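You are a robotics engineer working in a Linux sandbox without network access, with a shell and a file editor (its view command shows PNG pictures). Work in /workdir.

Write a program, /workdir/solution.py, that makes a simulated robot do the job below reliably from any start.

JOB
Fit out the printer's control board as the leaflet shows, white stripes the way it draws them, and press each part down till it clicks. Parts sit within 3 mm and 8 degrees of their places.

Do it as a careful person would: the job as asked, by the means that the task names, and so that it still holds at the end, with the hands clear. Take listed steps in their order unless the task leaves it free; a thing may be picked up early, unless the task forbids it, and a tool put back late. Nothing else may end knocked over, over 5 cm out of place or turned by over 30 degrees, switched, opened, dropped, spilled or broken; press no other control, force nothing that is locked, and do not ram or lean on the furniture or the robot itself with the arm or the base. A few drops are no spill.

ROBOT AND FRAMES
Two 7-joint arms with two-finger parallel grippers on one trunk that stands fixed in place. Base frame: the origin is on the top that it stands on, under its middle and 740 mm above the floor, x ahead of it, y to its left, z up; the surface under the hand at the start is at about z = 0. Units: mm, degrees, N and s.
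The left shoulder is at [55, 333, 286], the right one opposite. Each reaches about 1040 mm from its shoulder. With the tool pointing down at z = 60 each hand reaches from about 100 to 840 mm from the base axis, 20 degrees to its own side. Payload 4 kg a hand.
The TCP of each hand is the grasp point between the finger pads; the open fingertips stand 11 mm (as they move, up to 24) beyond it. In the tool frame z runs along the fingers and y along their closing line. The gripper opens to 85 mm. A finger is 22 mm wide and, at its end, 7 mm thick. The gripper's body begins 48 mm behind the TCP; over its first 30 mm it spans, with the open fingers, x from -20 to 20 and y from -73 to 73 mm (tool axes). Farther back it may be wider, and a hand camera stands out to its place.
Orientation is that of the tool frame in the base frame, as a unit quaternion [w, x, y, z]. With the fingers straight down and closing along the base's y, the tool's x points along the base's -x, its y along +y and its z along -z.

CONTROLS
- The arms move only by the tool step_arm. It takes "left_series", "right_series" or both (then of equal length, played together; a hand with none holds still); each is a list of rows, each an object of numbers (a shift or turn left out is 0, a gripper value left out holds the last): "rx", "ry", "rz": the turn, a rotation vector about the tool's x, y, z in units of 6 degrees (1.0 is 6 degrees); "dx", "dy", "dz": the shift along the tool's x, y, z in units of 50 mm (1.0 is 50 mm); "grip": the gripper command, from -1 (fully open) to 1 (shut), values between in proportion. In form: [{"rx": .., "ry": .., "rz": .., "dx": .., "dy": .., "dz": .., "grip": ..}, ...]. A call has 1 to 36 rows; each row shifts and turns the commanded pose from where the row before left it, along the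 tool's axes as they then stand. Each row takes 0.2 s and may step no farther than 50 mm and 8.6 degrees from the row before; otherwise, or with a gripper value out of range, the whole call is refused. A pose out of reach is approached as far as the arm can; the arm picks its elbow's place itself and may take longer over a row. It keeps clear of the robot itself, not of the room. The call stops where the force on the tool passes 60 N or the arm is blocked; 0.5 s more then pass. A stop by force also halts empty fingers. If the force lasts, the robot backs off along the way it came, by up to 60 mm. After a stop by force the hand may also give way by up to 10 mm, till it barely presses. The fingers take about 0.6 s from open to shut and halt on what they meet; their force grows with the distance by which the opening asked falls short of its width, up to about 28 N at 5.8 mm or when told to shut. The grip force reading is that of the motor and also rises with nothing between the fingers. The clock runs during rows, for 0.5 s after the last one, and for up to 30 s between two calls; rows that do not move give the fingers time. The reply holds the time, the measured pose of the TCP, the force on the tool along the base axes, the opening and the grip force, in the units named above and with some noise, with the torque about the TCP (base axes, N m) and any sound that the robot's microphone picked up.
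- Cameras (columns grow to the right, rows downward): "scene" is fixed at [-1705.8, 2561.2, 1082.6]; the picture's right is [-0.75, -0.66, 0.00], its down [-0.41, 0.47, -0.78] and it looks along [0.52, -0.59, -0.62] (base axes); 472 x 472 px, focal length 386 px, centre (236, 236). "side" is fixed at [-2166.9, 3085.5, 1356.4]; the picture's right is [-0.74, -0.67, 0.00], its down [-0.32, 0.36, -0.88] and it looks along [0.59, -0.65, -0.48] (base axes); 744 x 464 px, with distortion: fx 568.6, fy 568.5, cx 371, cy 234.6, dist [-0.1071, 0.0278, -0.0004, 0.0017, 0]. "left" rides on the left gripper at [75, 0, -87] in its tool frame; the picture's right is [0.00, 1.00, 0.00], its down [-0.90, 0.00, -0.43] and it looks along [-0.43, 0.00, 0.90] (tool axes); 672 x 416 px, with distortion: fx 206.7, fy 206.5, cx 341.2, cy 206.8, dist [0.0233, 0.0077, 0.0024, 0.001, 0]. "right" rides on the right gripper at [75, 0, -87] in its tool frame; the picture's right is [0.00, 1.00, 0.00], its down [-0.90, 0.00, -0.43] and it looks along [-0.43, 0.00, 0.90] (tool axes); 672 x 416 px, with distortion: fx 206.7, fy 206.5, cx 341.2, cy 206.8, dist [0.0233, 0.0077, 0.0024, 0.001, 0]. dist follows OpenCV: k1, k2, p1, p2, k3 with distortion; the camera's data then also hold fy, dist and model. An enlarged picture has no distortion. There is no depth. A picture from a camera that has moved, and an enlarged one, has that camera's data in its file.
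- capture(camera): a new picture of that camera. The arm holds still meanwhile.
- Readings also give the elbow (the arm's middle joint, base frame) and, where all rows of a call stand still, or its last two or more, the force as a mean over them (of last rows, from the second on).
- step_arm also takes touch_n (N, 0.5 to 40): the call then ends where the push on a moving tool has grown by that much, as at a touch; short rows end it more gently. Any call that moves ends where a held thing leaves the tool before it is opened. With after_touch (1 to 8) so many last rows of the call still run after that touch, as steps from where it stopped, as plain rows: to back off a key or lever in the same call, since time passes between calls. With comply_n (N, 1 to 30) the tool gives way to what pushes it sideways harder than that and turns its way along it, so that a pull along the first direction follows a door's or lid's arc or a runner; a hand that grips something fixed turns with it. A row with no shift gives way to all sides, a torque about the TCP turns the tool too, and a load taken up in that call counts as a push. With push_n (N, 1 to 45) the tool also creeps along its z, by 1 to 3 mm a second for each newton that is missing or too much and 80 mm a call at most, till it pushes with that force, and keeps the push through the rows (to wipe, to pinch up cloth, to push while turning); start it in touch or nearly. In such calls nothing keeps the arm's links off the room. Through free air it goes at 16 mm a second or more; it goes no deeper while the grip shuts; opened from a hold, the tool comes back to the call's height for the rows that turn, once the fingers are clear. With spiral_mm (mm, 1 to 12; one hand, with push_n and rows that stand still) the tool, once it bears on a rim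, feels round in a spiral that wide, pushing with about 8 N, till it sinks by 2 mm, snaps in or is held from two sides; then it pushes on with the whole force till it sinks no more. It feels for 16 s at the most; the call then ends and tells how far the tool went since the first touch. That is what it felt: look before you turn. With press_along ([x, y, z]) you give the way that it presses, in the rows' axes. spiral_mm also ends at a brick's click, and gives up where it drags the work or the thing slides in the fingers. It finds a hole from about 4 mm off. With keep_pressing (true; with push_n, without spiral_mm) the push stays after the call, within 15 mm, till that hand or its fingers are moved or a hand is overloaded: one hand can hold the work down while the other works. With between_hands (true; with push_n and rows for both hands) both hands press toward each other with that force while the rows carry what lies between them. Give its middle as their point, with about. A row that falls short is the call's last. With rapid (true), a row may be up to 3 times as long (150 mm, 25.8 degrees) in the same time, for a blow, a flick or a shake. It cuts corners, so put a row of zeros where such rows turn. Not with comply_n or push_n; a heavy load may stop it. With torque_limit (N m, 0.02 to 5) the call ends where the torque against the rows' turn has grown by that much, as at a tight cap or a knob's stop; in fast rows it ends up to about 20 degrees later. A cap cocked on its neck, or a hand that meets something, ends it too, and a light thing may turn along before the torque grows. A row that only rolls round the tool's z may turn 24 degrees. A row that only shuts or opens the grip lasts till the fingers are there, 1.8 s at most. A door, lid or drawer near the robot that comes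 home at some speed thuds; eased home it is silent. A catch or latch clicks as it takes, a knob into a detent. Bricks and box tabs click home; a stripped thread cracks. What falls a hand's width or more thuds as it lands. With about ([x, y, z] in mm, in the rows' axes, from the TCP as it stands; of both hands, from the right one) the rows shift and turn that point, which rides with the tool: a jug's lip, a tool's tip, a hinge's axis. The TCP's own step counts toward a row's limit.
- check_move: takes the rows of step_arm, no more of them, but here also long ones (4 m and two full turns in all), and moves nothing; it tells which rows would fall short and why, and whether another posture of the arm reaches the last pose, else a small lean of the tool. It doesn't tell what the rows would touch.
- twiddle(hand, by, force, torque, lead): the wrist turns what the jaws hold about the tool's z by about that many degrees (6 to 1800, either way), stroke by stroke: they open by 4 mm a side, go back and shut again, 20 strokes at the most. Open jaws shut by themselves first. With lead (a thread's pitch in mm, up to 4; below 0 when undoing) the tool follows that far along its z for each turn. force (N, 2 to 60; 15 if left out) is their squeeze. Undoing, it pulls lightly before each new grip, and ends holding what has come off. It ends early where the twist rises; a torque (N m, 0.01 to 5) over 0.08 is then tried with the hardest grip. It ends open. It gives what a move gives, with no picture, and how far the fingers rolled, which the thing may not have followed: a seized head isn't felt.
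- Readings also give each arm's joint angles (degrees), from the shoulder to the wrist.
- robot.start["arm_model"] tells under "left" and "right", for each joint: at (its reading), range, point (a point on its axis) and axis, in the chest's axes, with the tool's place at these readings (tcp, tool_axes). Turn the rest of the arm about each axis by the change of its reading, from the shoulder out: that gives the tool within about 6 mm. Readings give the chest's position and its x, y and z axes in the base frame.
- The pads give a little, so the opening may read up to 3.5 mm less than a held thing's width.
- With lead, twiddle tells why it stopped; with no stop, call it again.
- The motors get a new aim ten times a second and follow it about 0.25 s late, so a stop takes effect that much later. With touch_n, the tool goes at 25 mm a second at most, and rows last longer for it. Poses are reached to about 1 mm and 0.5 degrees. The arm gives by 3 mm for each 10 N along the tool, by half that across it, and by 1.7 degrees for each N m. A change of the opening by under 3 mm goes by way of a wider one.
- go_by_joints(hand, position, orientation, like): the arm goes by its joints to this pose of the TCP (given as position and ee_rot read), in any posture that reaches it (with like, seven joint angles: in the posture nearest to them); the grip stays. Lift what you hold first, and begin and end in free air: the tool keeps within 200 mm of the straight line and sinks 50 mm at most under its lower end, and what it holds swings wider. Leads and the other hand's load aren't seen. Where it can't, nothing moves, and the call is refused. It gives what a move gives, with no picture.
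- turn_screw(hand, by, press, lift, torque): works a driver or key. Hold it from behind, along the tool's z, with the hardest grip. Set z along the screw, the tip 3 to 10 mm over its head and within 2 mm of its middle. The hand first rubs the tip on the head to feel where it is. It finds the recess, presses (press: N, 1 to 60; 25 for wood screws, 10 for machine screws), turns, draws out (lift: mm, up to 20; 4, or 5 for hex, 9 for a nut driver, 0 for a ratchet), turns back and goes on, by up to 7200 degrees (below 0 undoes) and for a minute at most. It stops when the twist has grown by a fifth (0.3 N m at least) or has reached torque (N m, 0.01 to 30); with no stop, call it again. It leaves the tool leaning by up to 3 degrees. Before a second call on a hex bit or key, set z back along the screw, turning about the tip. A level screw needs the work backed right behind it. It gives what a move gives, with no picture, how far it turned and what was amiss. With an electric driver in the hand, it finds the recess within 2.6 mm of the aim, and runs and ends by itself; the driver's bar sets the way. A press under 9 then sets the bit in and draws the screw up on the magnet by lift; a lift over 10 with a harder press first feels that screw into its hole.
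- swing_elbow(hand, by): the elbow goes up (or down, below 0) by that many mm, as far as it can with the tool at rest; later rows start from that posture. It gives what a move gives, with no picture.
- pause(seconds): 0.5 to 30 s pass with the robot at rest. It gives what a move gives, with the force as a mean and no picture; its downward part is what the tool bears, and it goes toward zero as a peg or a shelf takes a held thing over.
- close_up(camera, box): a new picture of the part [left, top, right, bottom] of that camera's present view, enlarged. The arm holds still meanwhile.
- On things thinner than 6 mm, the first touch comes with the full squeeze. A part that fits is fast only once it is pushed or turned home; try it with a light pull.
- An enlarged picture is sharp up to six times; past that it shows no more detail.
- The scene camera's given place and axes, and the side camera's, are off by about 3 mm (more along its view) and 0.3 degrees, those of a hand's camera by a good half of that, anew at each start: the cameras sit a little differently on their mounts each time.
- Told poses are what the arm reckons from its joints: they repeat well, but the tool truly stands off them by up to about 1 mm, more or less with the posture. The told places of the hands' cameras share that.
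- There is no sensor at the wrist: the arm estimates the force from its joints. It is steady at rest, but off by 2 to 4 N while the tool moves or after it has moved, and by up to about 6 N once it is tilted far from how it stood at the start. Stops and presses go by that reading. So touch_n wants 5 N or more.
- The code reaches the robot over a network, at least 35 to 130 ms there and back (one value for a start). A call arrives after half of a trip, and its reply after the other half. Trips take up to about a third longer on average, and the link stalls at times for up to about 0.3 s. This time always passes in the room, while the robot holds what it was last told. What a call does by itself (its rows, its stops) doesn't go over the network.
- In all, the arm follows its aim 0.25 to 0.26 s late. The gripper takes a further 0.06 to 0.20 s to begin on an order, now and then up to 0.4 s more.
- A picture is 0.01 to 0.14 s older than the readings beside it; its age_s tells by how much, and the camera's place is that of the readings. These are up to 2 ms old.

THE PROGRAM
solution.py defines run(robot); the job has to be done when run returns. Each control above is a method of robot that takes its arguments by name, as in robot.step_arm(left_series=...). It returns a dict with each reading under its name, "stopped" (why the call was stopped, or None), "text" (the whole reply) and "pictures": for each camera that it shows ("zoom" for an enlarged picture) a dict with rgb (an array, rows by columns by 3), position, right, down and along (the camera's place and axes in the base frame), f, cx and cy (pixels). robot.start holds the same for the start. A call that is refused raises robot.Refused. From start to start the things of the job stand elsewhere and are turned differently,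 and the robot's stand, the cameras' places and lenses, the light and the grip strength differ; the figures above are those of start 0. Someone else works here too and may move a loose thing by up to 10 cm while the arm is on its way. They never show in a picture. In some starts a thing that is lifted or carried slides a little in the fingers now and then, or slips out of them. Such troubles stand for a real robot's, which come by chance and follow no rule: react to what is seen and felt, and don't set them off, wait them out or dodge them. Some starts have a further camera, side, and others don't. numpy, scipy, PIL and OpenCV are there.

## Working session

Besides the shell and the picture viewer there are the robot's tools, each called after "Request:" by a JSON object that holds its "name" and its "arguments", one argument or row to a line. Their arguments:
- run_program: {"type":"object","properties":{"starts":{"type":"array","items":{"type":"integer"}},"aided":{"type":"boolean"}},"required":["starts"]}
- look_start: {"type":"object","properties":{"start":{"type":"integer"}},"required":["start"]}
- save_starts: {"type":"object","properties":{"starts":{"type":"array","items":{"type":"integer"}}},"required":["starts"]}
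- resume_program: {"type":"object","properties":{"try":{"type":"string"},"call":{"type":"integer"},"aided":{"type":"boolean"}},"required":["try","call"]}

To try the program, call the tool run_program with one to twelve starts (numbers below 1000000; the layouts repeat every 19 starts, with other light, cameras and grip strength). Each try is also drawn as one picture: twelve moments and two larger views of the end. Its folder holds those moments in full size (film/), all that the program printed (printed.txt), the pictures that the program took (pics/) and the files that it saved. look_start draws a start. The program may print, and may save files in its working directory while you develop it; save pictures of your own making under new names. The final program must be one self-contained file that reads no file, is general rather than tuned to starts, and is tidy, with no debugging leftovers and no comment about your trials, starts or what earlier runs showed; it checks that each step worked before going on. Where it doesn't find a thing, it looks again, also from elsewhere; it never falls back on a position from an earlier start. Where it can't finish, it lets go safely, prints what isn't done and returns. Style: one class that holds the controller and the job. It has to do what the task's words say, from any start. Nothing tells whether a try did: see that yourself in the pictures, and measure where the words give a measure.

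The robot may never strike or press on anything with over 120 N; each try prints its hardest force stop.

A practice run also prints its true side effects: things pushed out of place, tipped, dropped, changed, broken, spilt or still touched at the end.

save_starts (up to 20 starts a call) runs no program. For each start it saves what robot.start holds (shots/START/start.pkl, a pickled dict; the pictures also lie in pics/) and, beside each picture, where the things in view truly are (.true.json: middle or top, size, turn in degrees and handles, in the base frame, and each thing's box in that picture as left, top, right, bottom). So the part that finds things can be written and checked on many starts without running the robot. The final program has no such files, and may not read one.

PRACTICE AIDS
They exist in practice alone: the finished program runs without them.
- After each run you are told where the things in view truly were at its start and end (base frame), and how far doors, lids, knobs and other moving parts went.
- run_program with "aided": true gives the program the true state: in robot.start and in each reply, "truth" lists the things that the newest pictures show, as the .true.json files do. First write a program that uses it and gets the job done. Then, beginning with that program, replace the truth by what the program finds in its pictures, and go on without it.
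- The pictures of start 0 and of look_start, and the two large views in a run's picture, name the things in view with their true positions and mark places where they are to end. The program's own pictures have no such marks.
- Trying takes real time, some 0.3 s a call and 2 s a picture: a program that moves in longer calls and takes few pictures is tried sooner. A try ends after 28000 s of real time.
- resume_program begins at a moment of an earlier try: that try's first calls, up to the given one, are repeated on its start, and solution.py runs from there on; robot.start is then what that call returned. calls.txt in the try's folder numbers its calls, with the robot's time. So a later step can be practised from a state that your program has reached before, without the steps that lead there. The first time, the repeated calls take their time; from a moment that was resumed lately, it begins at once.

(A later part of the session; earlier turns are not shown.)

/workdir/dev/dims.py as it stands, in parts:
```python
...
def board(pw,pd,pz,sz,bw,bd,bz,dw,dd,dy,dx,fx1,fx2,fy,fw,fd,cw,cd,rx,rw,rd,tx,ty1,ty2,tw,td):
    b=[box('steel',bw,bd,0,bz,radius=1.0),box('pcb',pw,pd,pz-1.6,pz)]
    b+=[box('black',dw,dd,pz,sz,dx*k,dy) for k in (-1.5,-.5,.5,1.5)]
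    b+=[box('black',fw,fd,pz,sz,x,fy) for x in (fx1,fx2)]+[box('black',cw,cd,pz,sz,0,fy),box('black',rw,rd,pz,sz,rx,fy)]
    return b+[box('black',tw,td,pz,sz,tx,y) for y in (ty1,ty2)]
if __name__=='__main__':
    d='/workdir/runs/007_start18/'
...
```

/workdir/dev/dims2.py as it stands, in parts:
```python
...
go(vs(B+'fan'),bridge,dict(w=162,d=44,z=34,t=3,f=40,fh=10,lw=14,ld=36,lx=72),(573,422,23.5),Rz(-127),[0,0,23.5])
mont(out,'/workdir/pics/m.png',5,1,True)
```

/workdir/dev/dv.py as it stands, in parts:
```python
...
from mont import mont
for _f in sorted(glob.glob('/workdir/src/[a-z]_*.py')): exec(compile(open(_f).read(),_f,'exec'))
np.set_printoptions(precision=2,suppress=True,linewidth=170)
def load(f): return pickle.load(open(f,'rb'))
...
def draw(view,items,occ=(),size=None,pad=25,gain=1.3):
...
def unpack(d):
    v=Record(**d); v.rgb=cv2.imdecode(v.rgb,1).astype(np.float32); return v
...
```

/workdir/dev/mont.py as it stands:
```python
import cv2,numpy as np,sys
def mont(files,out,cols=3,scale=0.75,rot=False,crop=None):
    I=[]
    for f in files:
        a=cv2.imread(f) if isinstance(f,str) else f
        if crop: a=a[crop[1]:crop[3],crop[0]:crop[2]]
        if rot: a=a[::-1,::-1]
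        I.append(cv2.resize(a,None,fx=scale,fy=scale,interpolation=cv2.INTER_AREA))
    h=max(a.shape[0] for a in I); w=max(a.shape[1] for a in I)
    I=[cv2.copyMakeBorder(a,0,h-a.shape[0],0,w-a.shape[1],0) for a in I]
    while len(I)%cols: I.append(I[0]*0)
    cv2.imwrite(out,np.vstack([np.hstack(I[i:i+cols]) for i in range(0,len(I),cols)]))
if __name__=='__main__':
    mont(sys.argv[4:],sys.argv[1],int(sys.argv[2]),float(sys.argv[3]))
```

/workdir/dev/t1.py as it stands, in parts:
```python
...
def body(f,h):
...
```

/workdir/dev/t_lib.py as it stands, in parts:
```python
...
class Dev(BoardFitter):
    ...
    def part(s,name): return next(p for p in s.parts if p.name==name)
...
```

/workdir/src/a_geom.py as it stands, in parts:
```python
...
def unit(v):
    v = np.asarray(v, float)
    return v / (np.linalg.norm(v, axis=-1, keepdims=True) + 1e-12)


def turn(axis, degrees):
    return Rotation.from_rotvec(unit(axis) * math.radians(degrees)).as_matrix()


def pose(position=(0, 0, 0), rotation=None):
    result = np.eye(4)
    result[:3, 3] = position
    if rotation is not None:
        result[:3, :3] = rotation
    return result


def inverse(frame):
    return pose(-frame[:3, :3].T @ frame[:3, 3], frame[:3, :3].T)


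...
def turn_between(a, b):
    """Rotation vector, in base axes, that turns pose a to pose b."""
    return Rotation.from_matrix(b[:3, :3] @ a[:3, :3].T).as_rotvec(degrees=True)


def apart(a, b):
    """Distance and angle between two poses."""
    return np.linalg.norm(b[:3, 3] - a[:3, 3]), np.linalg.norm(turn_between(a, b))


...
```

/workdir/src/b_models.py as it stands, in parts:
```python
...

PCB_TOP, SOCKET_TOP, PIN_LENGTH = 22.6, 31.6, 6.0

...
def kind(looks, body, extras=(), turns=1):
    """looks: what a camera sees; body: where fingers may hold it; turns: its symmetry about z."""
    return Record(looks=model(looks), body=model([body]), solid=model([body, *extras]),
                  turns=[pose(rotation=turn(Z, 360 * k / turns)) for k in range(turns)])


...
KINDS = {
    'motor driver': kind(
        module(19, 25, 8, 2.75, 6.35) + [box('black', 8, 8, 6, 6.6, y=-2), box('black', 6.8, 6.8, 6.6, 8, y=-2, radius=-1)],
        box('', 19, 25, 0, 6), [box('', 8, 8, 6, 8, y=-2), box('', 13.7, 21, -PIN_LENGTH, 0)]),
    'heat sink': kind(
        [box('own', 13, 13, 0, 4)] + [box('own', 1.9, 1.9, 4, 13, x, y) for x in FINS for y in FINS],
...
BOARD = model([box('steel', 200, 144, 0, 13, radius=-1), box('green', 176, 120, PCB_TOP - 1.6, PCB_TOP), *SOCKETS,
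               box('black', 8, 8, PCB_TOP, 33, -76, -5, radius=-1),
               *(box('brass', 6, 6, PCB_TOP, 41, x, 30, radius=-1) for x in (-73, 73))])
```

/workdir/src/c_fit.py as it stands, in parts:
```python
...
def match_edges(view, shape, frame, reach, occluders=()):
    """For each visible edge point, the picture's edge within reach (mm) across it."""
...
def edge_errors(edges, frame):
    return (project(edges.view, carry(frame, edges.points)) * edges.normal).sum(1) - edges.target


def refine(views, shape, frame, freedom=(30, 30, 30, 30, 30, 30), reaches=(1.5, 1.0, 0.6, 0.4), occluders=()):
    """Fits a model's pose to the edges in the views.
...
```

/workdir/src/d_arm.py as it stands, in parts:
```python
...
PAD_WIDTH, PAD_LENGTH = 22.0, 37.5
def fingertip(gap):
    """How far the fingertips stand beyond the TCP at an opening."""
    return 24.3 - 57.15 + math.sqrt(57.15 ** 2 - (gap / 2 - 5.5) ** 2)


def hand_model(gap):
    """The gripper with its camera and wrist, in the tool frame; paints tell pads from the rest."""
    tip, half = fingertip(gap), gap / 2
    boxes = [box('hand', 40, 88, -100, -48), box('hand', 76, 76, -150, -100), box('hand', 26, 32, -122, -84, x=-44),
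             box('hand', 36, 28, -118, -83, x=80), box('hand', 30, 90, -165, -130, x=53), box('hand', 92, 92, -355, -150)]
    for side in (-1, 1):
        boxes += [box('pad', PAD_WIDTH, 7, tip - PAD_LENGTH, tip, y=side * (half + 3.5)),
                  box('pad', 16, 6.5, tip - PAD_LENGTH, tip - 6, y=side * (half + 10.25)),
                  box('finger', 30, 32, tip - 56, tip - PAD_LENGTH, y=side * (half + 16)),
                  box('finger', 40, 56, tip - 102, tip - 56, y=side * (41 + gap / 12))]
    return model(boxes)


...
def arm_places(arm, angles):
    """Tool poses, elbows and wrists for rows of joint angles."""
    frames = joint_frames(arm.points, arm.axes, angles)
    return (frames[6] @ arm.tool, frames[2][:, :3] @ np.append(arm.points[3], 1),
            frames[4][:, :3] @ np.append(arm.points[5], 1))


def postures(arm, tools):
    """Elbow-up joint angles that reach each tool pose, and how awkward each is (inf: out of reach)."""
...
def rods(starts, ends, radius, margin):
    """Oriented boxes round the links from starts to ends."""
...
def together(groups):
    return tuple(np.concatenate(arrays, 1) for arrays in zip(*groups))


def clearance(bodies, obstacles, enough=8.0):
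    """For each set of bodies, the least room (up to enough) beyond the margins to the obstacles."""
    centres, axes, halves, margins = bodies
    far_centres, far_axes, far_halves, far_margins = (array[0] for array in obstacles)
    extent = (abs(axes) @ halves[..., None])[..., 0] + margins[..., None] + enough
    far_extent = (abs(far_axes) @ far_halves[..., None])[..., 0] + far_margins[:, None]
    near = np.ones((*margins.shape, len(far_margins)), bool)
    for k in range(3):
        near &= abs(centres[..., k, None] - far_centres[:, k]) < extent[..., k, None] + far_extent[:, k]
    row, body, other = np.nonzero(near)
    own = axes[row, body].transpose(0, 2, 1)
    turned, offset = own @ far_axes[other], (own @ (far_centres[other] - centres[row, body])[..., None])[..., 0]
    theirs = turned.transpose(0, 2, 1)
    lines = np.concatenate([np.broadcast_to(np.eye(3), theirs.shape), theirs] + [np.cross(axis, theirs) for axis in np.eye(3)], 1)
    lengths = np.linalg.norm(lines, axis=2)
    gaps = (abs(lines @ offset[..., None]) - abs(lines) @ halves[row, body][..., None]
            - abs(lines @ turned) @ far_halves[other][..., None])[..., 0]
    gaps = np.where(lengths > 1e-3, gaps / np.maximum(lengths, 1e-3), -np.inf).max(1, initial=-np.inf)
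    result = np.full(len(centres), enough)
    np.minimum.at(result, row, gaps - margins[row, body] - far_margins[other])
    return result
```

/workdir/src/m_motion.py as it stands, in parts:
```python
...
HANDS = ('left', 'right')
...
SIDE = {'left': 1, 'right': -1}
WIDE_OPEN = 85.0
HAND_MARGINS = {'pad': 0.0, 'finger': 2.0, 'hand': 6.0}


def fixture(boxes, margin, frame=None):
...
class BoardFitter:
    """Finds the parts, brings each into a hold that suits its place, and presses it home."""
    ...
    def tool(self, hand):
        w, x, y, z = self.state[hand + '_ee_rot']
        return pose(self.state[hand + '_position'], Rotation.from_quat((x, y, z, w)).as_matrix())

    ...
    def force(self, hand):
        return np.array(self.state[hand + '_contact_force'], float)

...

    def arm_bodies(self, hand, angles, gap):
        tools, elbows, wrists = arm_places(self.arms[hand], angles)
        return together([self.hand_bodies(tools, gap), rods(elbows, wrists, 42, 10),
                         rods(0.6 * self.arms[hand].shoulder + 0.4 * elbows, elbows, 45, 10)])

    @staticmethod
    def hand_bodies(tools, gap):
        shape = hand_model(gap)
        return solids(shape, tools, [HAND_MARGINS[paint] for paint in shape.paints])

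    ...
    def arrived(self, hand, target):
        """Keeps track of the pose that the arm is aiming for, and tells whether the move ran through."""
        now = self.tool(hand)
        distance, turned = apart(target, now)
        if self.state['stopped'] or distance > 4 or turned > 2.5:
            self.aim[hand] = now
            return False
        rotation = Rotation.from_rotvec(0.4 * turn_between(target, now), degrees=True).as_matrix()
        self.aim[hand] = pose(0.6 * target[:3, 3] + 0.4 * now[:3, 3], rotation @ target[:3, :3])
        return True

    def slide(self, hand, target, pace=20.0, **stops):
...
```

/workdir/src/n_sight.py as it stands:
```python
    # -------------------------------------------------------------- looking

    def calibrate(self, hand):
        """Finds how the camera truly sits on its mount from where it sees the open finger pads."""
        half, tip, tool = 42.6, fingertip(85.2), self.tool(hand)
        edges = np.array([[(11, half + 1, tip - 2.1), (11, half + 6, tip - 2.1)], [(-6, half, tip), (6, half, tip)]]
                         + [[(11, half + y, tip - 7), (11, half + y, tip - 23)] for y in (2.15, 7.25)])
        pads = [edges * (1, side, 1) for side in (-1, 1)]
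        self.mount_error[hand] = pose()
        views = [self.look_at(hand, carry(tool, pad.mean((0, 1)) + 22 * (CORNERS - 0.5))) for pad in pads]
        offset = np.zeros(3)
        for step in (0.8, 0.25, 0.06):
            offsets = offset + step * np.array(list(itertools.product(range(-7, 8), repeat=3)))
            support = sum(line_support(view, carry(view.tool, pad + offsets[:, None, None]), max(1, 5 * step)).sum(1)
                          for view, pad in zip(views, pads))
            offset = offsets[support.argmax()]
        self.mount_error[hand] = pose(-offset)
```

Request:
{"name": "run_program", "arguments": {
  "starts": [19],
  "aided": true
}}

```text
start 19: the program ran to its end; ended at 145 s after 80 calls; force stops 0; side effects: none; picture: runs/012_start19/film.png
truly, at the start (base frame, mm): control board middle [348.0, 462.0, 21.0], turned 57.0 degrees; purple motor driver middle [490.0, 369.0, 7.0], turned 169.0 degrees; red motor driver middle [401.0, 651.0, 11.0], turned 23.0 degrees; orange motor driver middle [213.0, 657.0, 7.0], turned -109.0 degrees; processor module middle [347.0, 301.0, 7.0], turned -136.0 degrees; bed relay middle [165.0, 103.0, 12.0], turned -19.0 degrees; blue fuse middle [468.0, 314.0, 3.0], turned 63.0 degrees; red fuse middle [296.0, 177.0, 7.0], turned -142.0 degrees; green terminal plug middle [426.0, 311.0, 12.0], turned 111.0 degrees; grey terminal plug middle [355.0, 168.0, 16.0], turned -129.0 degrees; purple heat sink middle [507.0, 706.0, 7.0], turned -12.0 degrees; green heat sink middle [175.0, 595.0, 7.0], turned -137.0 degrees; red heat sink middle [245.0, 827.0, 7.0], turned 139.0 degrees; orange heat sink middle [337.0, 846.0, 7.0], turned -125.0 degrees; fan bridge middle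 [594.0, 814.0, 24.0], turned 103.0 degrees; yellow plug middle [387.0, 22.0, 8.0], turned 0.0 degrees
truly, at the end (base frame, mm): control board middle [272.0, 469.0, 21.0], turned 58.0 degrees; purple motor driver middle [295.0, 431.0, 31.0], turned 58.0 degrees; red motor driver middle [401.0, 651.0, 11.0], turned 23.0 degrees; orange motor driver middle [213.0, 657.0, 7.0], turned -109.0 degrees; processor module middle [347.0, 301.0, 7.0], turned -136.0 degrees; bed relay middle [165.0, 103.0, 12.0], turned -19.0 degrees; blue fuse middle [468.0, 314.0, 3.0], turned 63.0 degrees; red fuse middle [296.0, 177.0, 7.0], turned -142.0 degrees; green terminal plug middle [426.0, 311.0, 12.0], turned 111.0 degrees; grey terminal plug middle [355.0, 168.0, 16.0], turned -129.0 degrees; purple heat sink middle [305.0, 448.0, 38.0], turned -114.0 degrees; green heat sink middle [175.0, 595.0, 7.0], turned -137.0 degrees; red heat sink middle [245.0, 827.0, 7.0], turned 139.0 degrees; orange heat sink middle [337.0, 846.0, 7.0], turned -125.0 degrees; fan bridge middle [594.0, 814.0, 24.0], turned 103.0 degrees; right module tray middle [385.0, 196.0, 7.0], turned -89.0 degrees
```

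```bash
cd /workdir && cat runs/012_start19/log.txt | cut -c1-260; cat runs/012_start19/printed.txt
```

```text
mount [1.11 0.74 0.55]
view True t 13.0 p [368.1 462.4 154.6] F [ 1.4 -0.1  1.9] gap 85.3 0.1 None {'chest position': [-0.1, 0.1, 285.7], 'chest axes': [[1.0, 0.0, 0.0], [0.0, 1.0, 0.0], [0.0, 0.0, 1.0]]}
view True t 27.1 p [348.1 481.8 154.5] F [ 0.4 -0.2 -0.5] gap 85.3 0.0 None {'chest position': [-0.1, 0.1, 285.7], 'chest axes': [[1.0, 0.0, 0.0], [0.0, 1.0, 0.0], [0.0, 0.0, 1.0]]}
view True t 32.7 p [328.6 461.8 155. ] F [1.9 0.6 0.2] gap 85.3 0.1 None {'chest position': [-0.1, 0.1, 285.7], 'chest axes': [[1.0, 0.0, 0.0], [0.0, 1.0, 0.0], [0.0, 0.0, 1.0]]}
view True t 38.4 p [348.2 442.2 154.5] F [-0.7 -0.1 -0.3] gap 85.3 0.1 None {'chest position': [-0.1, 0.1, 285.7], 'chest axes': [[1.0, 0.0, 0.0], [0.0, 1.0, 0.0], [0.0, 0.0, 1.0]]}
view True t 49.7 p [348.  544.2 128. ] F [ 0.7 -0.3  0.9] gap 85.3 0.1 None {'chest position': [-0.1, 0.1, 285.7], 'chest axes': [[1.0, 0.0, 0.0], [0.0, 1.0, 0.0], [0.0, 0.0, 1.0]]}
view True t 55.4 p [348.2 414.  147.4] F [-0.6  1.  -0.7] gap 85.3 0.0 None {'chest position': [-0.1, 0.1, 285.7], 'chest axes': [[1.0, 0.0, 0.0], [0.0, 1.0, 0.0], [0.0, 0.0, 1.0]]}
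board [[  0.54  -0.84  -0.   348.73]
 [  0.84   0.54  -0.   461.77]
 [  0.     0.     1.    -1.15]
 [  0.     0.     0.     1.  ]] 0.6192499558477611
shut t 57.8 p [347.8 414.4 147.3] F [-1.5  0.2 -0.2] gap 0.0 33.6 None {'chest position': [-0.1, 0.1, 285.7], 'chest axes': [[1.0, 0.0, 0.0], [0.0, 1.0, 0.0], [0.0, 0.0, 1.0]]}
touch 27.0 t 63.4 p [296.5 375.8  94.8] F [-0.9  1.   0.2] gap 0.0 33.4 None {'chest position': [-0.1, 0.1, 285.7], 'chest axes': [[1.0, 0.0, 0.0], [0.0, 1.0, 0.0], [0.0, 0.0, 1.0]]}
touch 26.0 t 64.2 p [296.  374.4  93.1] F [-1.5  0.4  1.2] gap 0.0 33.9 None {'chest position': [-0.1, 0.1, 285.7], 'chest axes': [[1.0, 0.0, 0.0], [0.0, 1.0, 0.0], [0.0, 0.0, 1.0]]}
touch 25.0 t 65.1 p [296.1 372.3  91.5] F [-0.6 -0.5  0. ] gap 0.0 33.7 None {'chest position': [-0.1, 0.1, 285.7], 'chest axes': [[1.0, 0.0001, 0.0], [-0.0001, 1.0, 0.0], [0.0, 0.0, 1.0]]}
touch 24.0 t 65.9 p [294.8 371.7  90.7] F [-0.9 -0.4  0.4] gap 0.0 33.6 None {'chest position': [-0.1, 0.1, 285.7], 'chest axes': [[1.0, 0.0, 0.0], [0.0, 1.0, 0.0], [0.0, 0.0, 1.0]]}
touch 23.0 t 66.7 p [294.1 370.   88.9] F [1.2 0.3 1.2] gap 0.0 33.7 None {'chest position': [-0.1, 0.1, 285.7], 'chest axes': [[1.0, 0.0, 0.0], [0.0, 1.0, 0.0], [0.0, 0.0, 1.0]]}
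touch 22.0 t 67.6 p [293.4 368.5  87.6] F [-0.7  0.4  0.4] gap 0.0 33.9 None {'chest position': [-0.1, 0.1, 285.7], 'chest axes': [[1.0, 0.0, 0.0], [0.0, 1.0, 0.0], [0.0, 0.0, 1.0]]}
touch 21.0 t 68.4 p [293.  366.7  86.2] F [0.  0.2 0.7] gap 0.0 33.7 None {'chest position': [-0.1, 0.1, 285.7], 'chest axes': [[1.0, 0.0, 0.0], [0.0, 1.0, 0.0], [0.0, 0.0, 1.0]]}
travel False
fit [ 0.2  -0.96 -0.  ] [ 0.   -0.01  0.71] 0.06628029541664891
free fit [-0.47 -0.39  0.67] [ 1.45 -3.34  4.18] 0.09341253553420964
at t 75.1 p [490.1 368.   31.6] F [1.1 0.2 1. ] gap 40.0 0.1 None {'chest position': [-0.1, 0.1, 285.7], 'chest axes': [[1.0, 0.0, 0.0], [0.0, 1.0, 0.0], [0.0, 0.0, 1.0]]}
grip t 76.3 p [490.  368.   31.5] F [1.5 0.4 0.7] gap 18.7 41.8 None {'chest position': [-0.1, 0.1, 285.7], 'chest axes': [[1.0, 0.0, 0.0], [0.0, 1.0, 0.0], [0.0, 0.0, 1.0]]}
lift t 77.7 p [489.6 368.6 101.5] F [ 1.   0.4 -0.8] gap 18.7 41.8 None {'chest position': [-0.1, 0.1, 285.7], 'chest axes': [[1.0, 0.0, 0.0], [0.0, 1.0, 0.0], [0.0, 0.0, 1.0]]}
travel True
hold [ 0.  0. -0.] [-0.  0. -0.] 0.0
board [0. 0. 0.] [0. 0. 0.] 0.0
hold [-0.  0.  0.] [ 0.  0. -0.] 0.0
board [0. 0. 0.] [0. 0. 0.] 0.0
in 8 [ 0.61 -0.45  8.48] t 95.0 p [298.3 438.   64.4] F [-0.1 -0.2  0.9] gap 18.7 42.2 None {'chest position': [-0.1, 0.1, 285.7], 'chest axes': [[1.0, 0.0, 0.0], [0.0, 1.0, 0.0], [0.0, 0.0, 1.0]]}
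in 6 [ 0.72 -0.42  7.98] t 96.0 p [298.2 438.2  63.9] F [0.2 2.3 6.9] gap 18.7 41.9 None {'chest position': [-0.1, 0.1, 285.7], 'chest axes': [[1.0, 0.0, 0.0001], [0.0, 1.0, 0.0001], [-0.0001, -0.0001, 1.0]]}
in 5 [ 0.48 -0.27  7.38] t 96.8 p [297.9 438.1  63.3] F [ 0.8  0.1 12.4] gap 18.7 41.4 None {'chest position': [-0.1, 0.1, 285.7], 'chest axes': [[1.0, 0.0, 0.0001], [0.0, 1.0, 0.0002], [-0.0001, -0.0002, 1.0]]}
in 4 [ 0.58 -0.17  7.38] t 97.7 p [297.8 438.2  63.3] F [ 0.3  0.1 15. ] gap 18.7 42.0 None {'chest position': [-0.1, 0.1, 285.7], 'chest axes': [[1.0, 0.0, 0.0001], [0.0, 1.0, 0.0002], [-0.0001, -0.0002, 1.0]]}
in 3 [ 0.63 -0.25  7.18] t 98.7 p [297.9 438.2  63.1] F [-0.4 -1.3 24.3] gap 18.7 41.7 None {'chest position': [-0.2, -0.0, 285.7], 'chest axes': [[1.0, 0.0, 0.0002], [0.0, 1.0, 0.0003], [-0.0002, -0.0003, 1.0]]}
in 2 [ 0.4  -0.4   6.68] t 99.9 p [298.  437.9  62.6] F [-2.3 -0.8 33.8] gap 18.7 41.9 None {'chest position': [-0.2, -0.0, 285.7], 'chest axes': [[1.0, 0.0, 0.0003], [0.0, 1.0, 0.0005], [-0.0003, -0.0005, 1.0]]}
{'name': 'purple motor driver', 'centre': [299.0, 437.0, 37.0], 'size': [19.0, 25.0, 14.0], 'yaw': 57.0, 'tilt': 3, 'foot_top_z': [30.0, 45.0]}
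open t 102.2 p [297.6 437.7  63.1] F [-0.1  0.1  0.7] gap 22.9 0.0 None {'chest position': [-0.1, 0.1, 285.7], 'chest axes': [[1.0, 0.0, 0.0], [0.0, 1.0, 0.0], [0.0, 0.0, 1.0]]}
up t 104.4 p [297.1 437.   90.8] F [-0.8  0.5 -1.2] gap 22.9 0.0 None {'chest position': [-0.1, 0.1, 285.7], 'chest axes': [[1.0, 0.0, 0.0], [0.0, 1.0, 0.0], [0.0, 0.0, 1.0]]}
{'name': 'purple motor driver', 'centre': [295.0, 431.0, 32.0], 'size': [19.0, 25.0, 14.0], 'yaw': 57.0, 'tilt': 90, 'foot_top_z': [22.0, 41.0]} [297.51 437.63  30.42]
travel False
fit [0. 0. 0.] [0. 0. 0.] 0.0
free fit [0. 0. 0.] [0. 0. 0.] 0.0
at t 111.6 p [504.6 707.3  31.2] F [-3.1 -2.4 13.9] gap 40.8 3.7 None {'chest position': [-0.2, -0.0, 285.7], 'chest axes': [[1.0, 0.0, 0.0002], [0.0, 1.0, 0.0003], [-0.0002, -0.0003, 1.0]]}
grip t 112.8 p [503.8 708.5  30.7] F [-4.1  1.3 10.6] gap 12.7 41.6 None {'chest position': [-0.1, -0.0, 285.7], 'chest axes': [[1.0, 0.0, 0.0002], [0.0, 1.0, 0.0003], [-0.0002, -0.0003, 1.0]]}
lift t 114.2 p [506.3 706.5  93.5] F [-1.4  0.   0.2] gap 12.7 41.6 None {'chest position': [-0.1, 0.1, 285.7], 'chest axes': [[1.0, 0.0, 0.0], [0.0, 1.0, 0.0], [0.0, 0.0, 1.0]]}
travel True
hold [-0.  0. -0.] [ 0.  0. -0.] 0.0
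board [0. 0. 0.] [0. 0. 0.] 0.0
hold [0. 0. 0.] [ 0. -0. -0.] 0.0
board [0. 0. 0.] [0. 0. 0.] 0.0
in 8 [0.43 0.01 8.08] t 131.1 p [295.9 434.8  74.7] F [ 0.  -0.2  0.8] gap 12.7 41.8 None {'chest position': [-0.1, 0.1, 285.7], 'chest axes': [[1.0, 0.0, 0.0], [0.0, 1.0, 0.0], [0.0, 0.0, 1.0]]}
in 6 [ 0.62 -0.11  5.98] t 132.1 p [296.1 434.9  72.6] F [-0.3 -0.9  0.9] gap 12.7 41.9 None {'chest position': [-0.1, 0.1, 285.7], 'chest axes': [[1.0, 0.0, 0.0], [0.0, 1.0, 0.0], [0.0, 0.0, 1.0]]}
in 5 [-0.55 -0.15  5.18] t 133.0 p [295.5 433.9  71.8] F [0.8 0.8 0.9] gap 12.7 41.9 None {'chest position': [-0.1, 0.1, 285.7], 'chest axes': [[1.0, 0.0, 0.0], [0.0, 1.0, 0.0], [0.0, 0.0, 1.0]]}
in 4 [ 0.51 -0.29  4.78] t 133.8 p [296.2 434.7  71.4] F [-0.8 -0.8  4.1] gap 12.7 41.7 None {'chest position': [-0.1, 0.1, 285.7], 'chest axes': [[1.0, 0.0, 0.0], [0.0, 1.0, 0.0001], [0.0, -0.0001, 1.0]]}
in 3 [ 0.87 -0.37  4.68] t 134.6 p [296.6 434.8  71.3] F [ 0.3 -1.1  6.5] gap 12.7 42.3 None {'chest position': [-0.1, 0.1, 285.7], 'chest axes': [[1.0, 0.0, 0.0001], [0.0, 1.0, 0.0001], [-0.0001, -0.0001, 1.0]]}
in 2 [ 0.62 -0.53  4.48] t 135.5 p [296.6 434.5  71.1] F [0.4 0.  9.6] gap 12.7 41.2 None {'chest position': [-0.1, 0.1, 285.7], 'chest axes': [[1.0, 0.0, 0.0001], [0.0, 1.0, 0.0001], [-0.0001, -0.0001, 1.0]]}
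in 1.5 [ 1.25 -0.44  3.98] t 136.3 p [296.8 435.1  70.6] F [ 2.3  0.3 14.3] gap 12.7 41.4 None {'chest position': [-0.1, 0.1, 285.7], 'chest axes': [[1.0, 0.0, 0.0001], [0.0, 1.0, 0.0002], [-0.0001, -0.0002, 1.0]]}
in 1 [ 0.9  -0.36  3.78] t 137.1 p [296.4 435.2  70.4] F [ 0.7  0.9 16.2] gap 12.7 42.2 None {'chest position': [-0.1, -0.0, 285.7], 'chest axes': [[1.0, 0.0, 0.0002], [0.0, 1.0, 0.0002], [-0.0002, -0.0002, 1.0]]}
in 0.5 [ 1.11 -0.33  3.59] t 137.9 p [296.5 435.2  70.2] F [ 1.4  0.6 18.7] gap 13.3 41.6 None {'chest position': [-0.1, -0.0, 285.7], 'chest axes': [[1.0, 0.0, 0.0002], [0.0, 1.0, 0.0003], [-0.0002, -0.0003, 1.0]]}
in 0 [ 0.51 -0.45  2.6 ] t 138.7 p [296.2 434.6  69.2] F [ 1.2  1.8 22.1] gap 13.3 41.9 None {'chest position': [-0.2, -0.0, 285.7], 'chest axes': [[1.0, 0.0, 0.0002], [0.0, 1.0, 0.0003], [-0.0002, -0.0003, 1.0]]}
in -0.5 [ 0.23 -0.75  1.7 ] t 139.5 p [296.3 434.2  68.3] F [ 0.4  1.  23.1] gap 13.3 42.3 None {'chest position': [-0.2, -0.0, 285.7], 'chest axes': [[1.0, 0.0, 0.0002], [0.0, 1.0, 0.0003], [-0.0002, -0.0003, 1.0]]}
in -1 [ 0.31 -0.69  1.2 ] t 140.4 p [296.3 434.3  67.8] F [ 2.1 -0.2 25.5] gap 13.3 41.7 None {'chest position': [-0.1, -0.0, 285.7], 'chest axes': [[1.0, 0.0, 0.0002], [0.0, 1.0, 0.0004], [-0.0002, -0.0004, 1.0]]}
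{'name': 'purple heat sink', 'centre': [297.0, 433.0, 46.0], 'size': [13.0, 13.0, 13.0], 'yaw': 58.0, 'tilt': 2, 'foot_top_z': [40.0, 53.0]}
open t 142.4 p [296.2 434.7  68.4] F [-0.9  0.1  1.2] gap 16.9 0.0 None {'chest position': [-0.1, 0.1, 285.7], 'chest axes': [[1.0, 0.0, 0.0], [0.0, 1.0, 0.0], [0.0, 0.0, 1.0]]}
up t 144.6 p [294.2 433.5  98.8] F [-0.3  0.1 -0.3] gap 16.9 0.1 None {'chest position': [-0.1, 0.1, 285.7], 'chest axes': [[1.0, 0.0, 0.0], [0.0, 1.0, 0.0], [0.0, 0.0, 1.0]]}
{'name': 'purple heat sink', 'centre': [305.0, 448.0, 38.0], 'size': [13.0, 13.0, 13.0], 'yaw': -114.0, 'tilt': 90, 'foot_top_z': [31.0, 44.0]} [299.19 436.55  36.42]
```

```bash
cd /workdir; cut -c1-230 runs/012_start19/calls.txt | sed -n 14,36p; ls runs/012_start19/ runs/012_start19/pics | head -40
```

```text
14 38.5 s close_up
15 49.7 s go_by_joints
16 49.8 s close_up
17 55.4 s go_by_joints
18 55.6 s close_up
19 57.8 s step_arm
20 62.5 s step_arm
21 63.4 s step_arm
22 64.2 s step_arm
23 65.1 s step_arm
24 65.9 s step_arm
25 66.7 s step_arm
26 67.6 s step_arm
27 68.4 s step_arm
28 69.2 s step_arm
29 70.4 s step_arm
30 70.7 s close_up
31 73.9 s step_arm
32 75.1 s step_arm
33 76.3 s step_arm
34 77.7 s step_arm
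35 81.0 s go_by_joints
36 92.0 s go_by_joints
runs/012_start19/:
calls.txt
data.pkl
film
film.png
log.txt
pics
printed.txt
solution.py

runs/012_start19/pics:
000_left.json
000_left.png
000_right.json
000_right.png
000_scene.json
000_scene.png
000_side.json
000_side.png
006_zoom.json
006_zoom.png
007_zoom.json
007_zoom.png
010_zoom.json
010_zoom.png
013_zoom.json
013_zoom.png
016_zoom.json
016_zoom.png
019_zoom.json
019_zoom.png
022_zoom.json
022_zoom.png
025_zoom.json
025_zoom.png
039_zoom.json
039_zoom.png
049_zoom.json
049_zoom.png
050_zoom.json
```

```bash
cd /workdir && cat > dev/bundle.py <<'E'
exec(open('/workdir/dev/dv.py').read())
from scipy.optimize import least_squares
def P6(p): return pose(p[:3],Rotation.from_rotvec(p[3:6],degrees=True).as_matrix())
def bundle(V,B):
    M=inverse(V[0].tool)@V[0].pose; p=np.zeros(12)
    def setp(p):
        for v in V: v.pose=v.tool@P6(p[6:])@M
        return B@P6(p)
    for reach in (3,2,1.5,1,.7):
        F=setp(p); E=[match_edges(v,BOARD,F,reach) for v in V]
        def res(p):
            F=setp(p); return np.concatenate([edge_errors(e,F)*np.sqrt(e.weight*e.found)*e.pixel for e in E])
        p=least_squares(res,p,loss='cauchy',f_scale=reach*.25,diff_step=None,x_scale=1).x
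    F=setp(p); print('board',F[:3,3],turn_between(B,F),'mount extra',p[6:])
    for v in V:
        G,s=refine([v],BOARD,F,reaches=(1,.7)); print((G-F)[:3,3],turn_between(F,G),s)
    return F
if __name__=='__main__':
    d=load(sys.argv[1]); V=[unpack(v) for v in d['views'] if v['tag']=='board']
    F=bundle(V,pose((348,462,0),turn(Z,57)))
    cv2.imwrite('pics/m.png',draw(V[0],[(BOARD,F)]))
E
python3 dev/bundle.py runs/012_start19/data.pkl
```

```text
Traceback (most recent call last):
  File "/workdir/dev/bundle.py", line 1, in <module>
    exec(open('/workdir/dev/dv.py').read())
    ~~~~^^^^^^^^^^^^^^^^^^^^^^^^^^^^^^^^^^^
  File "<string>", line 3, in <module>
  File "/workdir/src/n_sight.py", line 3
    def calibrate(self, hand):
IndentationError: unexpected indent
```

View /workdir/pics/m.png

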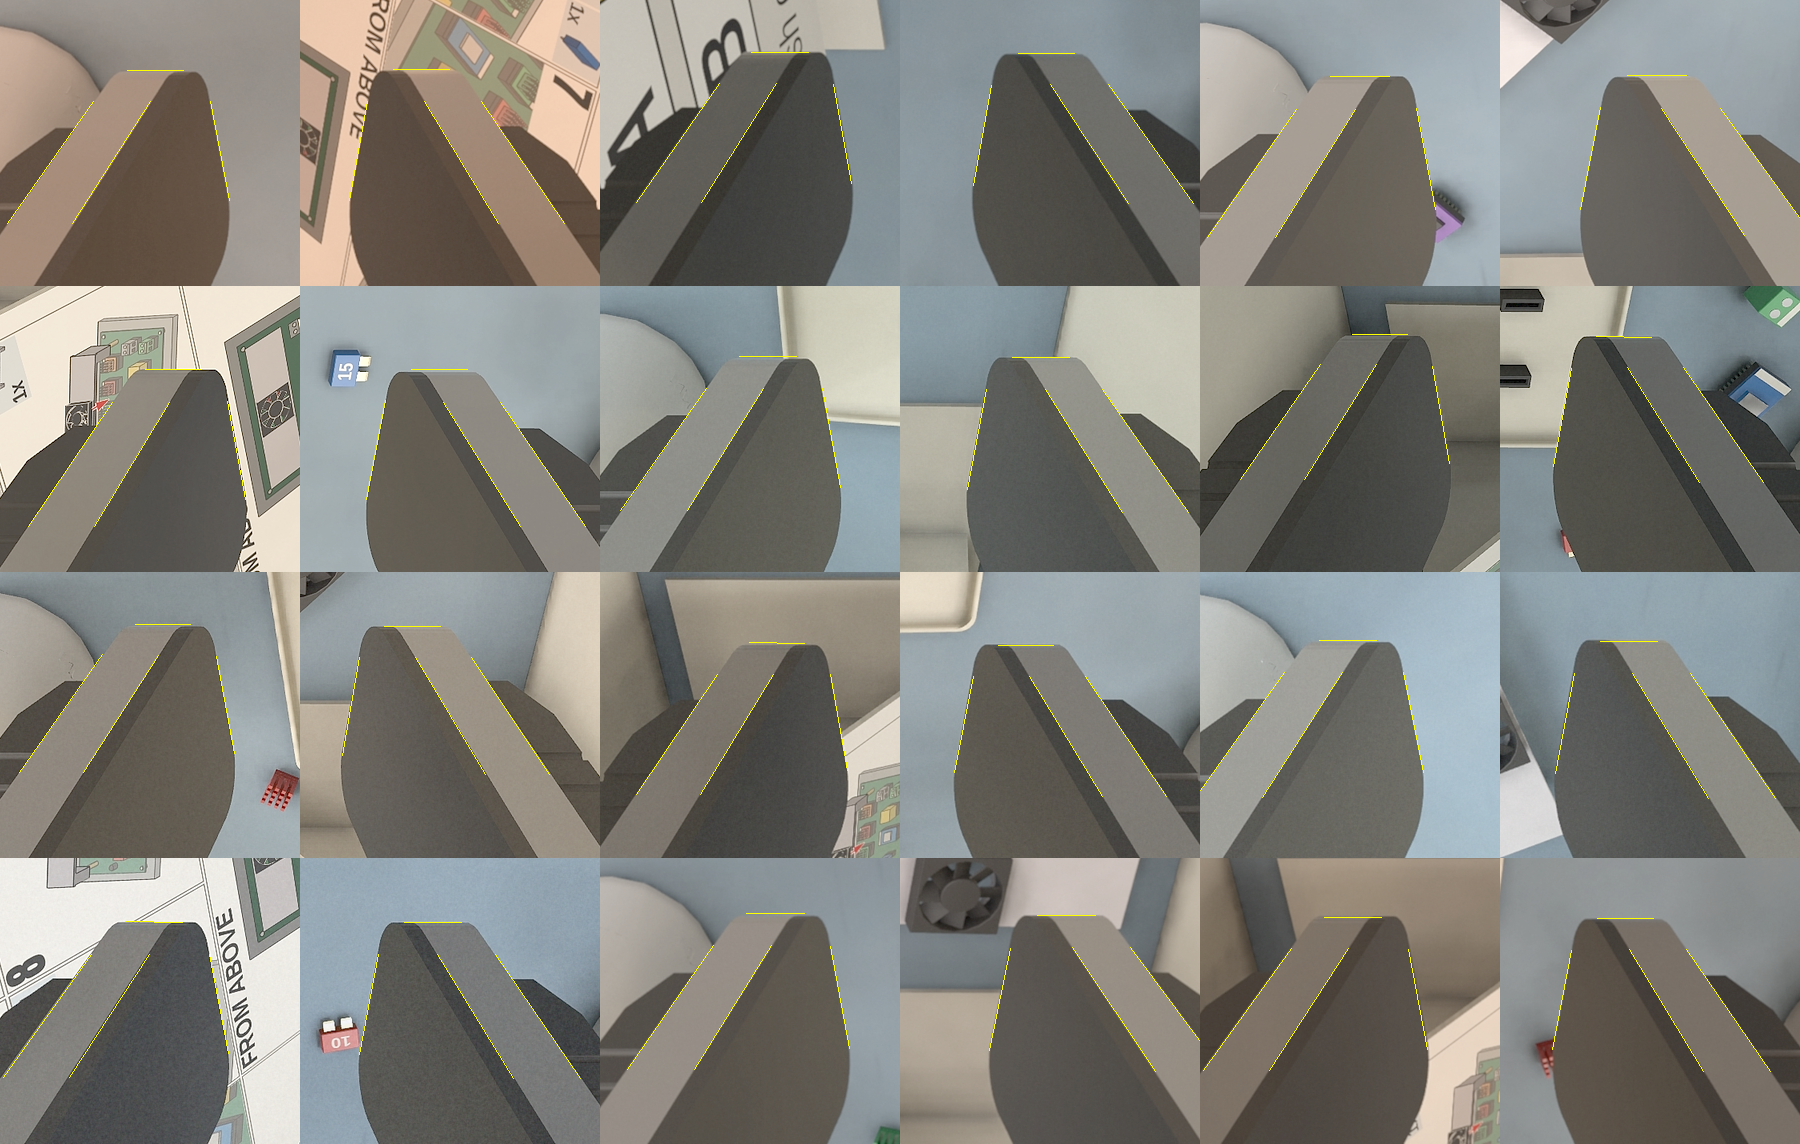

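```bash
cd /workdir && python3 - <<'E'
s=open('dev/dv.py').read()
s=s.replace("for _f in sorted(glob.glob('/workdir/src/[a-z]_*.py')): exec(compile(open(_f).read(),_f,'exec'))","open('/tmp/all.py','w').write(''.join(open(_f).read() for _f in sorted(glob.glob('/workdir/src/[a-z]_*.py')))); exec(compile(open('/tmp/all.py').read(),'/tmp/all.py','exec'))")
open('dev/dv.py','w').write(s)
E
python3 dev/bundle.py runs/012_start19/data.pkl
```

```text
board [348.58 461.95  -1.17] [-0.15 -0.01  0.  ] mount extra [-0.85 -0.16  0.67 -0.1   0.14  0.19]
[ 0.04  0.12 -0.17] [-0.03  0.01 -0.05] 0.6499795829502166
[0.04 0.   0.  ] [-0.13 -0.06  0.03] 0.6958533423361065
[-0.05 -0.08 -0.1 ] [ 0.13 -0.04 -0.02] 0.6791309314152522
[-0.1  -0.01 -0.09] [-0.08 -0.11 -0.02] 0.6615302271621112
[ 0.03 -0.01  0.16] [-0.16 -0.13 -0.01] 0.6721166377188054
[ 0.1  -0.6   0.55] [-0.16  0.03 -0.01] 0.7687774950036642
```

```bash
cd /workdir && python3 - <<'E'
import re
s=open('src/n_sight.py').read()
s=s.replace("pads = [edges * (1, side, 1) for side in (-1, 1)]","pads = [edges * (1, side, 1) + (-0.87, 0, 0.35) for side in (-1, 1)]")
open('src/n_sight.py','w').write(s)

s=open('src/b_models.py').read()
s=s.replace("22.6, 31.6, 6.0","21.6, 30.6, 6.0")
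open('src/b_models.py','w').write(s)

s=open('src/d_arm.py').read()
s=s.replace('''def hand_model(gap):
    """The gripper with its camera and wrist, in the tool frame; paints tell pads from the rest."""
    tip, half = fingertip(gap), gap / 2
''','''def hand_model(gap, play=0.0):
    """The gripper with its camera and wrist, in the tool frame, as it opens from gap by play."""
    tip, half, more = fingertip(gap), gap / 2 + play / 4, play / 2
''')
s=s.replace("PAD_WIDTH, 7, tip","PAD_WIDTH, 7 + more, tip").replace("16, 6.5, tip","16, 6.5 + more, tip").replace("30, 32, tip","30, 32 + more, tip")
s=s.replace('''    far_centres, far_axes, far_halves, far_margins = (array[0] for array in obstacles)
    extent = (abs(axes) @ halves[..., None])[..., 0] + margins[..., None] + enough
    far_extent = (abs(far_axes) @ far_halves[..., None])[..., 0] + far_margins[:, None]
''','''    extent = (abs(axes) @ halves[..., None])[..., 0] + margins[..., None] + enough
    far_centres, far_axes, far_halves, far_margins = (array[0] for array in obstacles)
    far_extent = (abs(far_axes) @ far_halves[..., None])[..., 0] + far_margins[:, None]
    about = ((far_centres + far_extent > (centres - extent).min((0, 1), initial=np.inf))
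             & (far_centres - far_extent < (centres + extent).max((0, 1), initial=-np.inf))).all(1)
    far_centres, far_axes, far_halves, far_margins, far_extent = (
        array[about] for array in (far_centres, far_axes, far_halves, far_margins, far_extent))
''')
s+='''

def grasps(body):
    """The ways to pinch a part's body: tool poses in its frame, widths, and a cost for a poor hold."""
    tools, widths, costs = [], [], []
    for axis, sign, lean in itertools.product(np.flatnonzero(body.size[:2] < 60), (1, -1), range(-180, 180, 15)):
        width, length, height = body.size[[axis, 1 - axis, 2]]
        closing = sign * np.eye(3)[axis]
        axes = np.column_stack([np.cross(closing, -Z), closing, -Z]) @ turn(Y, lean)
        along, up = (line.ravel() for line in np.meshgrid(*(np.arange(0.25, size, 0.5) - size / 2 for size in (length, height))))
        face = (np.outer(along, np.eye(3)[1 - axis]) + np.outer(up, Z)) @ axes
        for side, depth in itertools.product(range(-9, 10, 3), np.arange(-6, min(12, face[:, 2].max() + 2), 0.7)):
            pinched = (abs(face[:, 0] - side) < PAD_WIDTH / 2) & (face[:, 2] < depth)
            area = pinched.sum() / 4
            if area > 14:
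                tools.append(pose(body.middle + axes @ (side, 0, depth - fingertip(width)), axes))
                widths.append(width)
                costs.append(120 / area + abs(along[pinched].mean()) / 3 + abs(side) / 30 + 0.3 * axis)
    return Record(tools=np.array(tools), widths=np.array(widths), costs=np.array(costs))
'''
open('src/d_arm.py','w').write(s)

s=open('src/m_motion.py').read()
s=s.replace('''    def hand_bodies(tools, gap):
        shape = hand_model(gap)''','''    def hand_bodies(tools, gap, play=0.0):
        shape = hand_model(gap, play)''')
s=s.replace('''        now = self.tool(hand)
        distance, turned = apart(target, now)
        if self.state['stopped'] or distance > 4 or turned > 2.5:
            self.aim[hand] = now
            return False
        rotation = Rotation.from_rotvec(0.4 * turn_between(target, now), degrees=True).as_matrix()
        self.aim[hand] = pose(0.6 * target[:3, 3] + 0.4 * now[:3, 3], rotation @ target[:3, :3])
        return True
''','''        distance, turned = apart(target, self.tool(hand))
        through = not self.state['stopped'] and distance < 4 + 0.4 * np.linalg.norm(self.force(hand)) and turned < 4
        self.aim[hand] = target if through else self.tool(hand)
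        return through
''')
open('src/m_motion.py','w').write(s)
E
cat > src/p_plan.py <<'E'
    # -------------------------------------------------------------- choosing a hold

    @staticmethod
    def way_out(tools):
        """The direction in which open fingers come to and leave a part: between the vertical and their own."""
        closing = tools[..., :3, 1]
        return unit(unit(Z - closing[..., 2:] * closing) - tools[..., :3, 2])

    def backed_off(self, tools, distance):
        tools = tools.copy()
        tools[..., :3, 3] += distance * self.way_out(tools)
        return tools

    def finger_costs(self, tools, widths, obstacles, play):
        """For tool poses at a part, what their lean and lack of room cost; inf where the hand doesn't fit."""
        lean = np.degrees(np.arccos(np.clip(-tools[:, 2, 2], -1, 1)))
        costs = np.where(lean < MOST_LEAN, np.square(lean / 55), np.inf)
        for width, distance in itertools.product(np.unique(widths), (0, 8, 20, HOVER)):
            some = np.flatnonzero(np.isfinite(costs) & (widths == width))
            room = clearance(self.hand_bodies(self.backed_off(tools[some], distance), width, play), obstacles, 2.5)
            costs[some] += np.where(room < 0.4, np.inf, 0.2 * np.square(2.5 - room))
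        return costs

    def arm_costs(self, hand, tools, obstacles):
        """For tool poses at a part, how awkward the arm is there and just above; inf where it can't be."""
        costs = np.zeros(len(tools))
        for distance in (0, HOVER):
            options, awkward = postures(self.arms[hand], self.backed_off(tools, distance))
            best = options[np.arange(len(tools)), awkward.argmin(1)]
            room = clearance(self.links(hand, best), obstacles)
            costs = np.maximum(costs, np.where(room < 0, np.inf, awkward.min(1)))
        return costs

    def reach_costs(self, part, frame, play):
        """For each hand, the cost of each grasp of a part that stands at a pose."""
        ways, obstacles = part.kind.grasps, self.obstacles(without=[part])
        tools = frame @ ways.tools
        fingers = self.finger_costs(tools, ways.widths, obstacles, play)
        some = np.flatnonzero(np.isfinite(fingers))
        costs = {hand: fingers.copy() for hand in HANDS}
        for hand in HANDS if len(some) else ():
            costs[hand][some] += self.arm_costs(hand, tools[some], obstacles)
        return costs

E
python3 - <<'E'
s=open('/workdir/src/m_motion.py').read()
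s=s.replace('''    def arm_bodies(self, hand, angles, gap):
        tools, elbows, wrists = arm_places(self.arms[hand], angles)
        return together([self.hand_bodies(tools, gap), rods(elbows, wrists, 42, 10),
                         rods(0.6 * self.arms[hand].shoulder + 0.4 * elbows, elbows, 45, 10)])
''','''    def links(self, hand, angles):
        _, elbows, wrists = arm_places(self.arms[hand], angles)
        return together([rods(elbows, wrists, 42, 10), rods(0.6 * self.arms[hand].shoulder + 0.4 * elbows, elbows, 45, 10)])

    def arm_bodies(self, hand, angles, gap):
        return together([self.hand_bodies(arm_places(self.arms[hand], angles)[0], gap), self.links(hand, angles)])
''')
s=s.replace("WIDE_OPEN = 85.0\n","WIDE_OPEN = 85.0\nMOST_LEAN = 68.0\nHOVER = 45.0\n")
open('/workdir/src/m_motion.py','w').write(s)
E
cat > /tmp/a.py <<'E'
exec(open('/workdir/dev/dv.py').read())
d=load('runs/010_start19/survey.pkl')
f=BoardFitter(Record(start=d['start'])); del f.fixtures['unseen']
f.board=pose((348,462,0),turn(Z,57))
for n,k in KINDS.items():
    t=time.time(); k.grasps=grasps(k.body); print(n,len(k.grasps.costs),time.time()-t)
for p in f.parts:
    t=time.time(); c=f.reach_costs(p,f.board@p.seat,4); tot=c['left']+p.kind.grasps.costs; g=tot.argmin()
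    print(p.name,np.isfinite(tot).sum(),tot[g].round(2),p.kind.grasps.tools[g][:3,3],p.kind.grasps.tools[g][:3,1],p.kind.grasps.tools[g][:3,2],round(time.time()-t,2)); p.frame=f.board@p.seat; p.fitted=True
E
python3 /tmp/a.py
```

```text
motor driver 13868 0.3479959964752197
heat sink 14576 0.35384488105773926
processor module 14672 0.31407856941223145
relay 17332 0.36937928199768066
fuse 12924 0.2499527931213379
terminal plug 17192 0.5076808929443359
fan bridge 7460 0.2654383182525635
purple motor driver 232 3.98 [ 0.3   0.   27.32] [ 0. -1.  0.] [-0.26  0.   -0.97] 0.2
green motor driver 470 2.39 [ 0.    0.   26.86] [-1.  0.  0.] [ 0.  0. -1.] 0.26
red motor driver 514 1.83 [ 0.    0.   26.16] [-1.  0.  0.] [ 0.  0. -1.] 0.26
orange motor driver 336 2.1 [ 0.    0.   25.87] [ 0. -1.  0.] [ 0.  0. -1.] 0.25
purple heat sink 1394 1.51 [ 0.    0.13 29.2 ] [-1.  0.  0.] [ 0.    0.26 -0.97] 0.39
green heat sink 1666 1.51 [ 0.    0.13 29.2 ] [-1.  0.  0.] [ 0.    0.26 -0.97] 0.45
red heat sink 1841 1.1 [ 0.    0.   26.99] [-1.  0.  0.] [ 0.  0. -1.] 0.35
orange heat sink 1960 0.97 [ 0.    0.   26.99] [-1.  0.  0.] [ 0.  0. -1.] 0.31
blue processor module 514 1.65 [ 0.    0.   26.03] [-1.  0.  0.] [ 0.  0. -1.] 0.25
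yellow relay 3022 0.39 [ 0.    0.   27.26] [-1.  0.  0.] [ 0.  0. -1.] 0.4
blue fuse 1560 1.01 [ 0.    0.   27.38] [-1.  0.  0.] [ 0.  0. -1.] 0.32
red fuse 1231 1.2 [ 0.   -2.93 28.79] [-1.  0.  0.] [ 0.    0.26 -0.97] 0.26
grey terminal plug 2804 0.83 [ 0.    0.   26.85] [ 0. -1.  0.] [ 0.  0. -1.] 0.46
green terminal plug 2926 1.43 [ 0.    0.   30.35] [ 0. -1.  0.] [ 0.  0. -1.] 0.42
pale fan bridge 1354 1.7 [ 4.31  0.   51.1 ] [ 0. -1.  0.] [-0.26  0.   -0.97] 0.21
```

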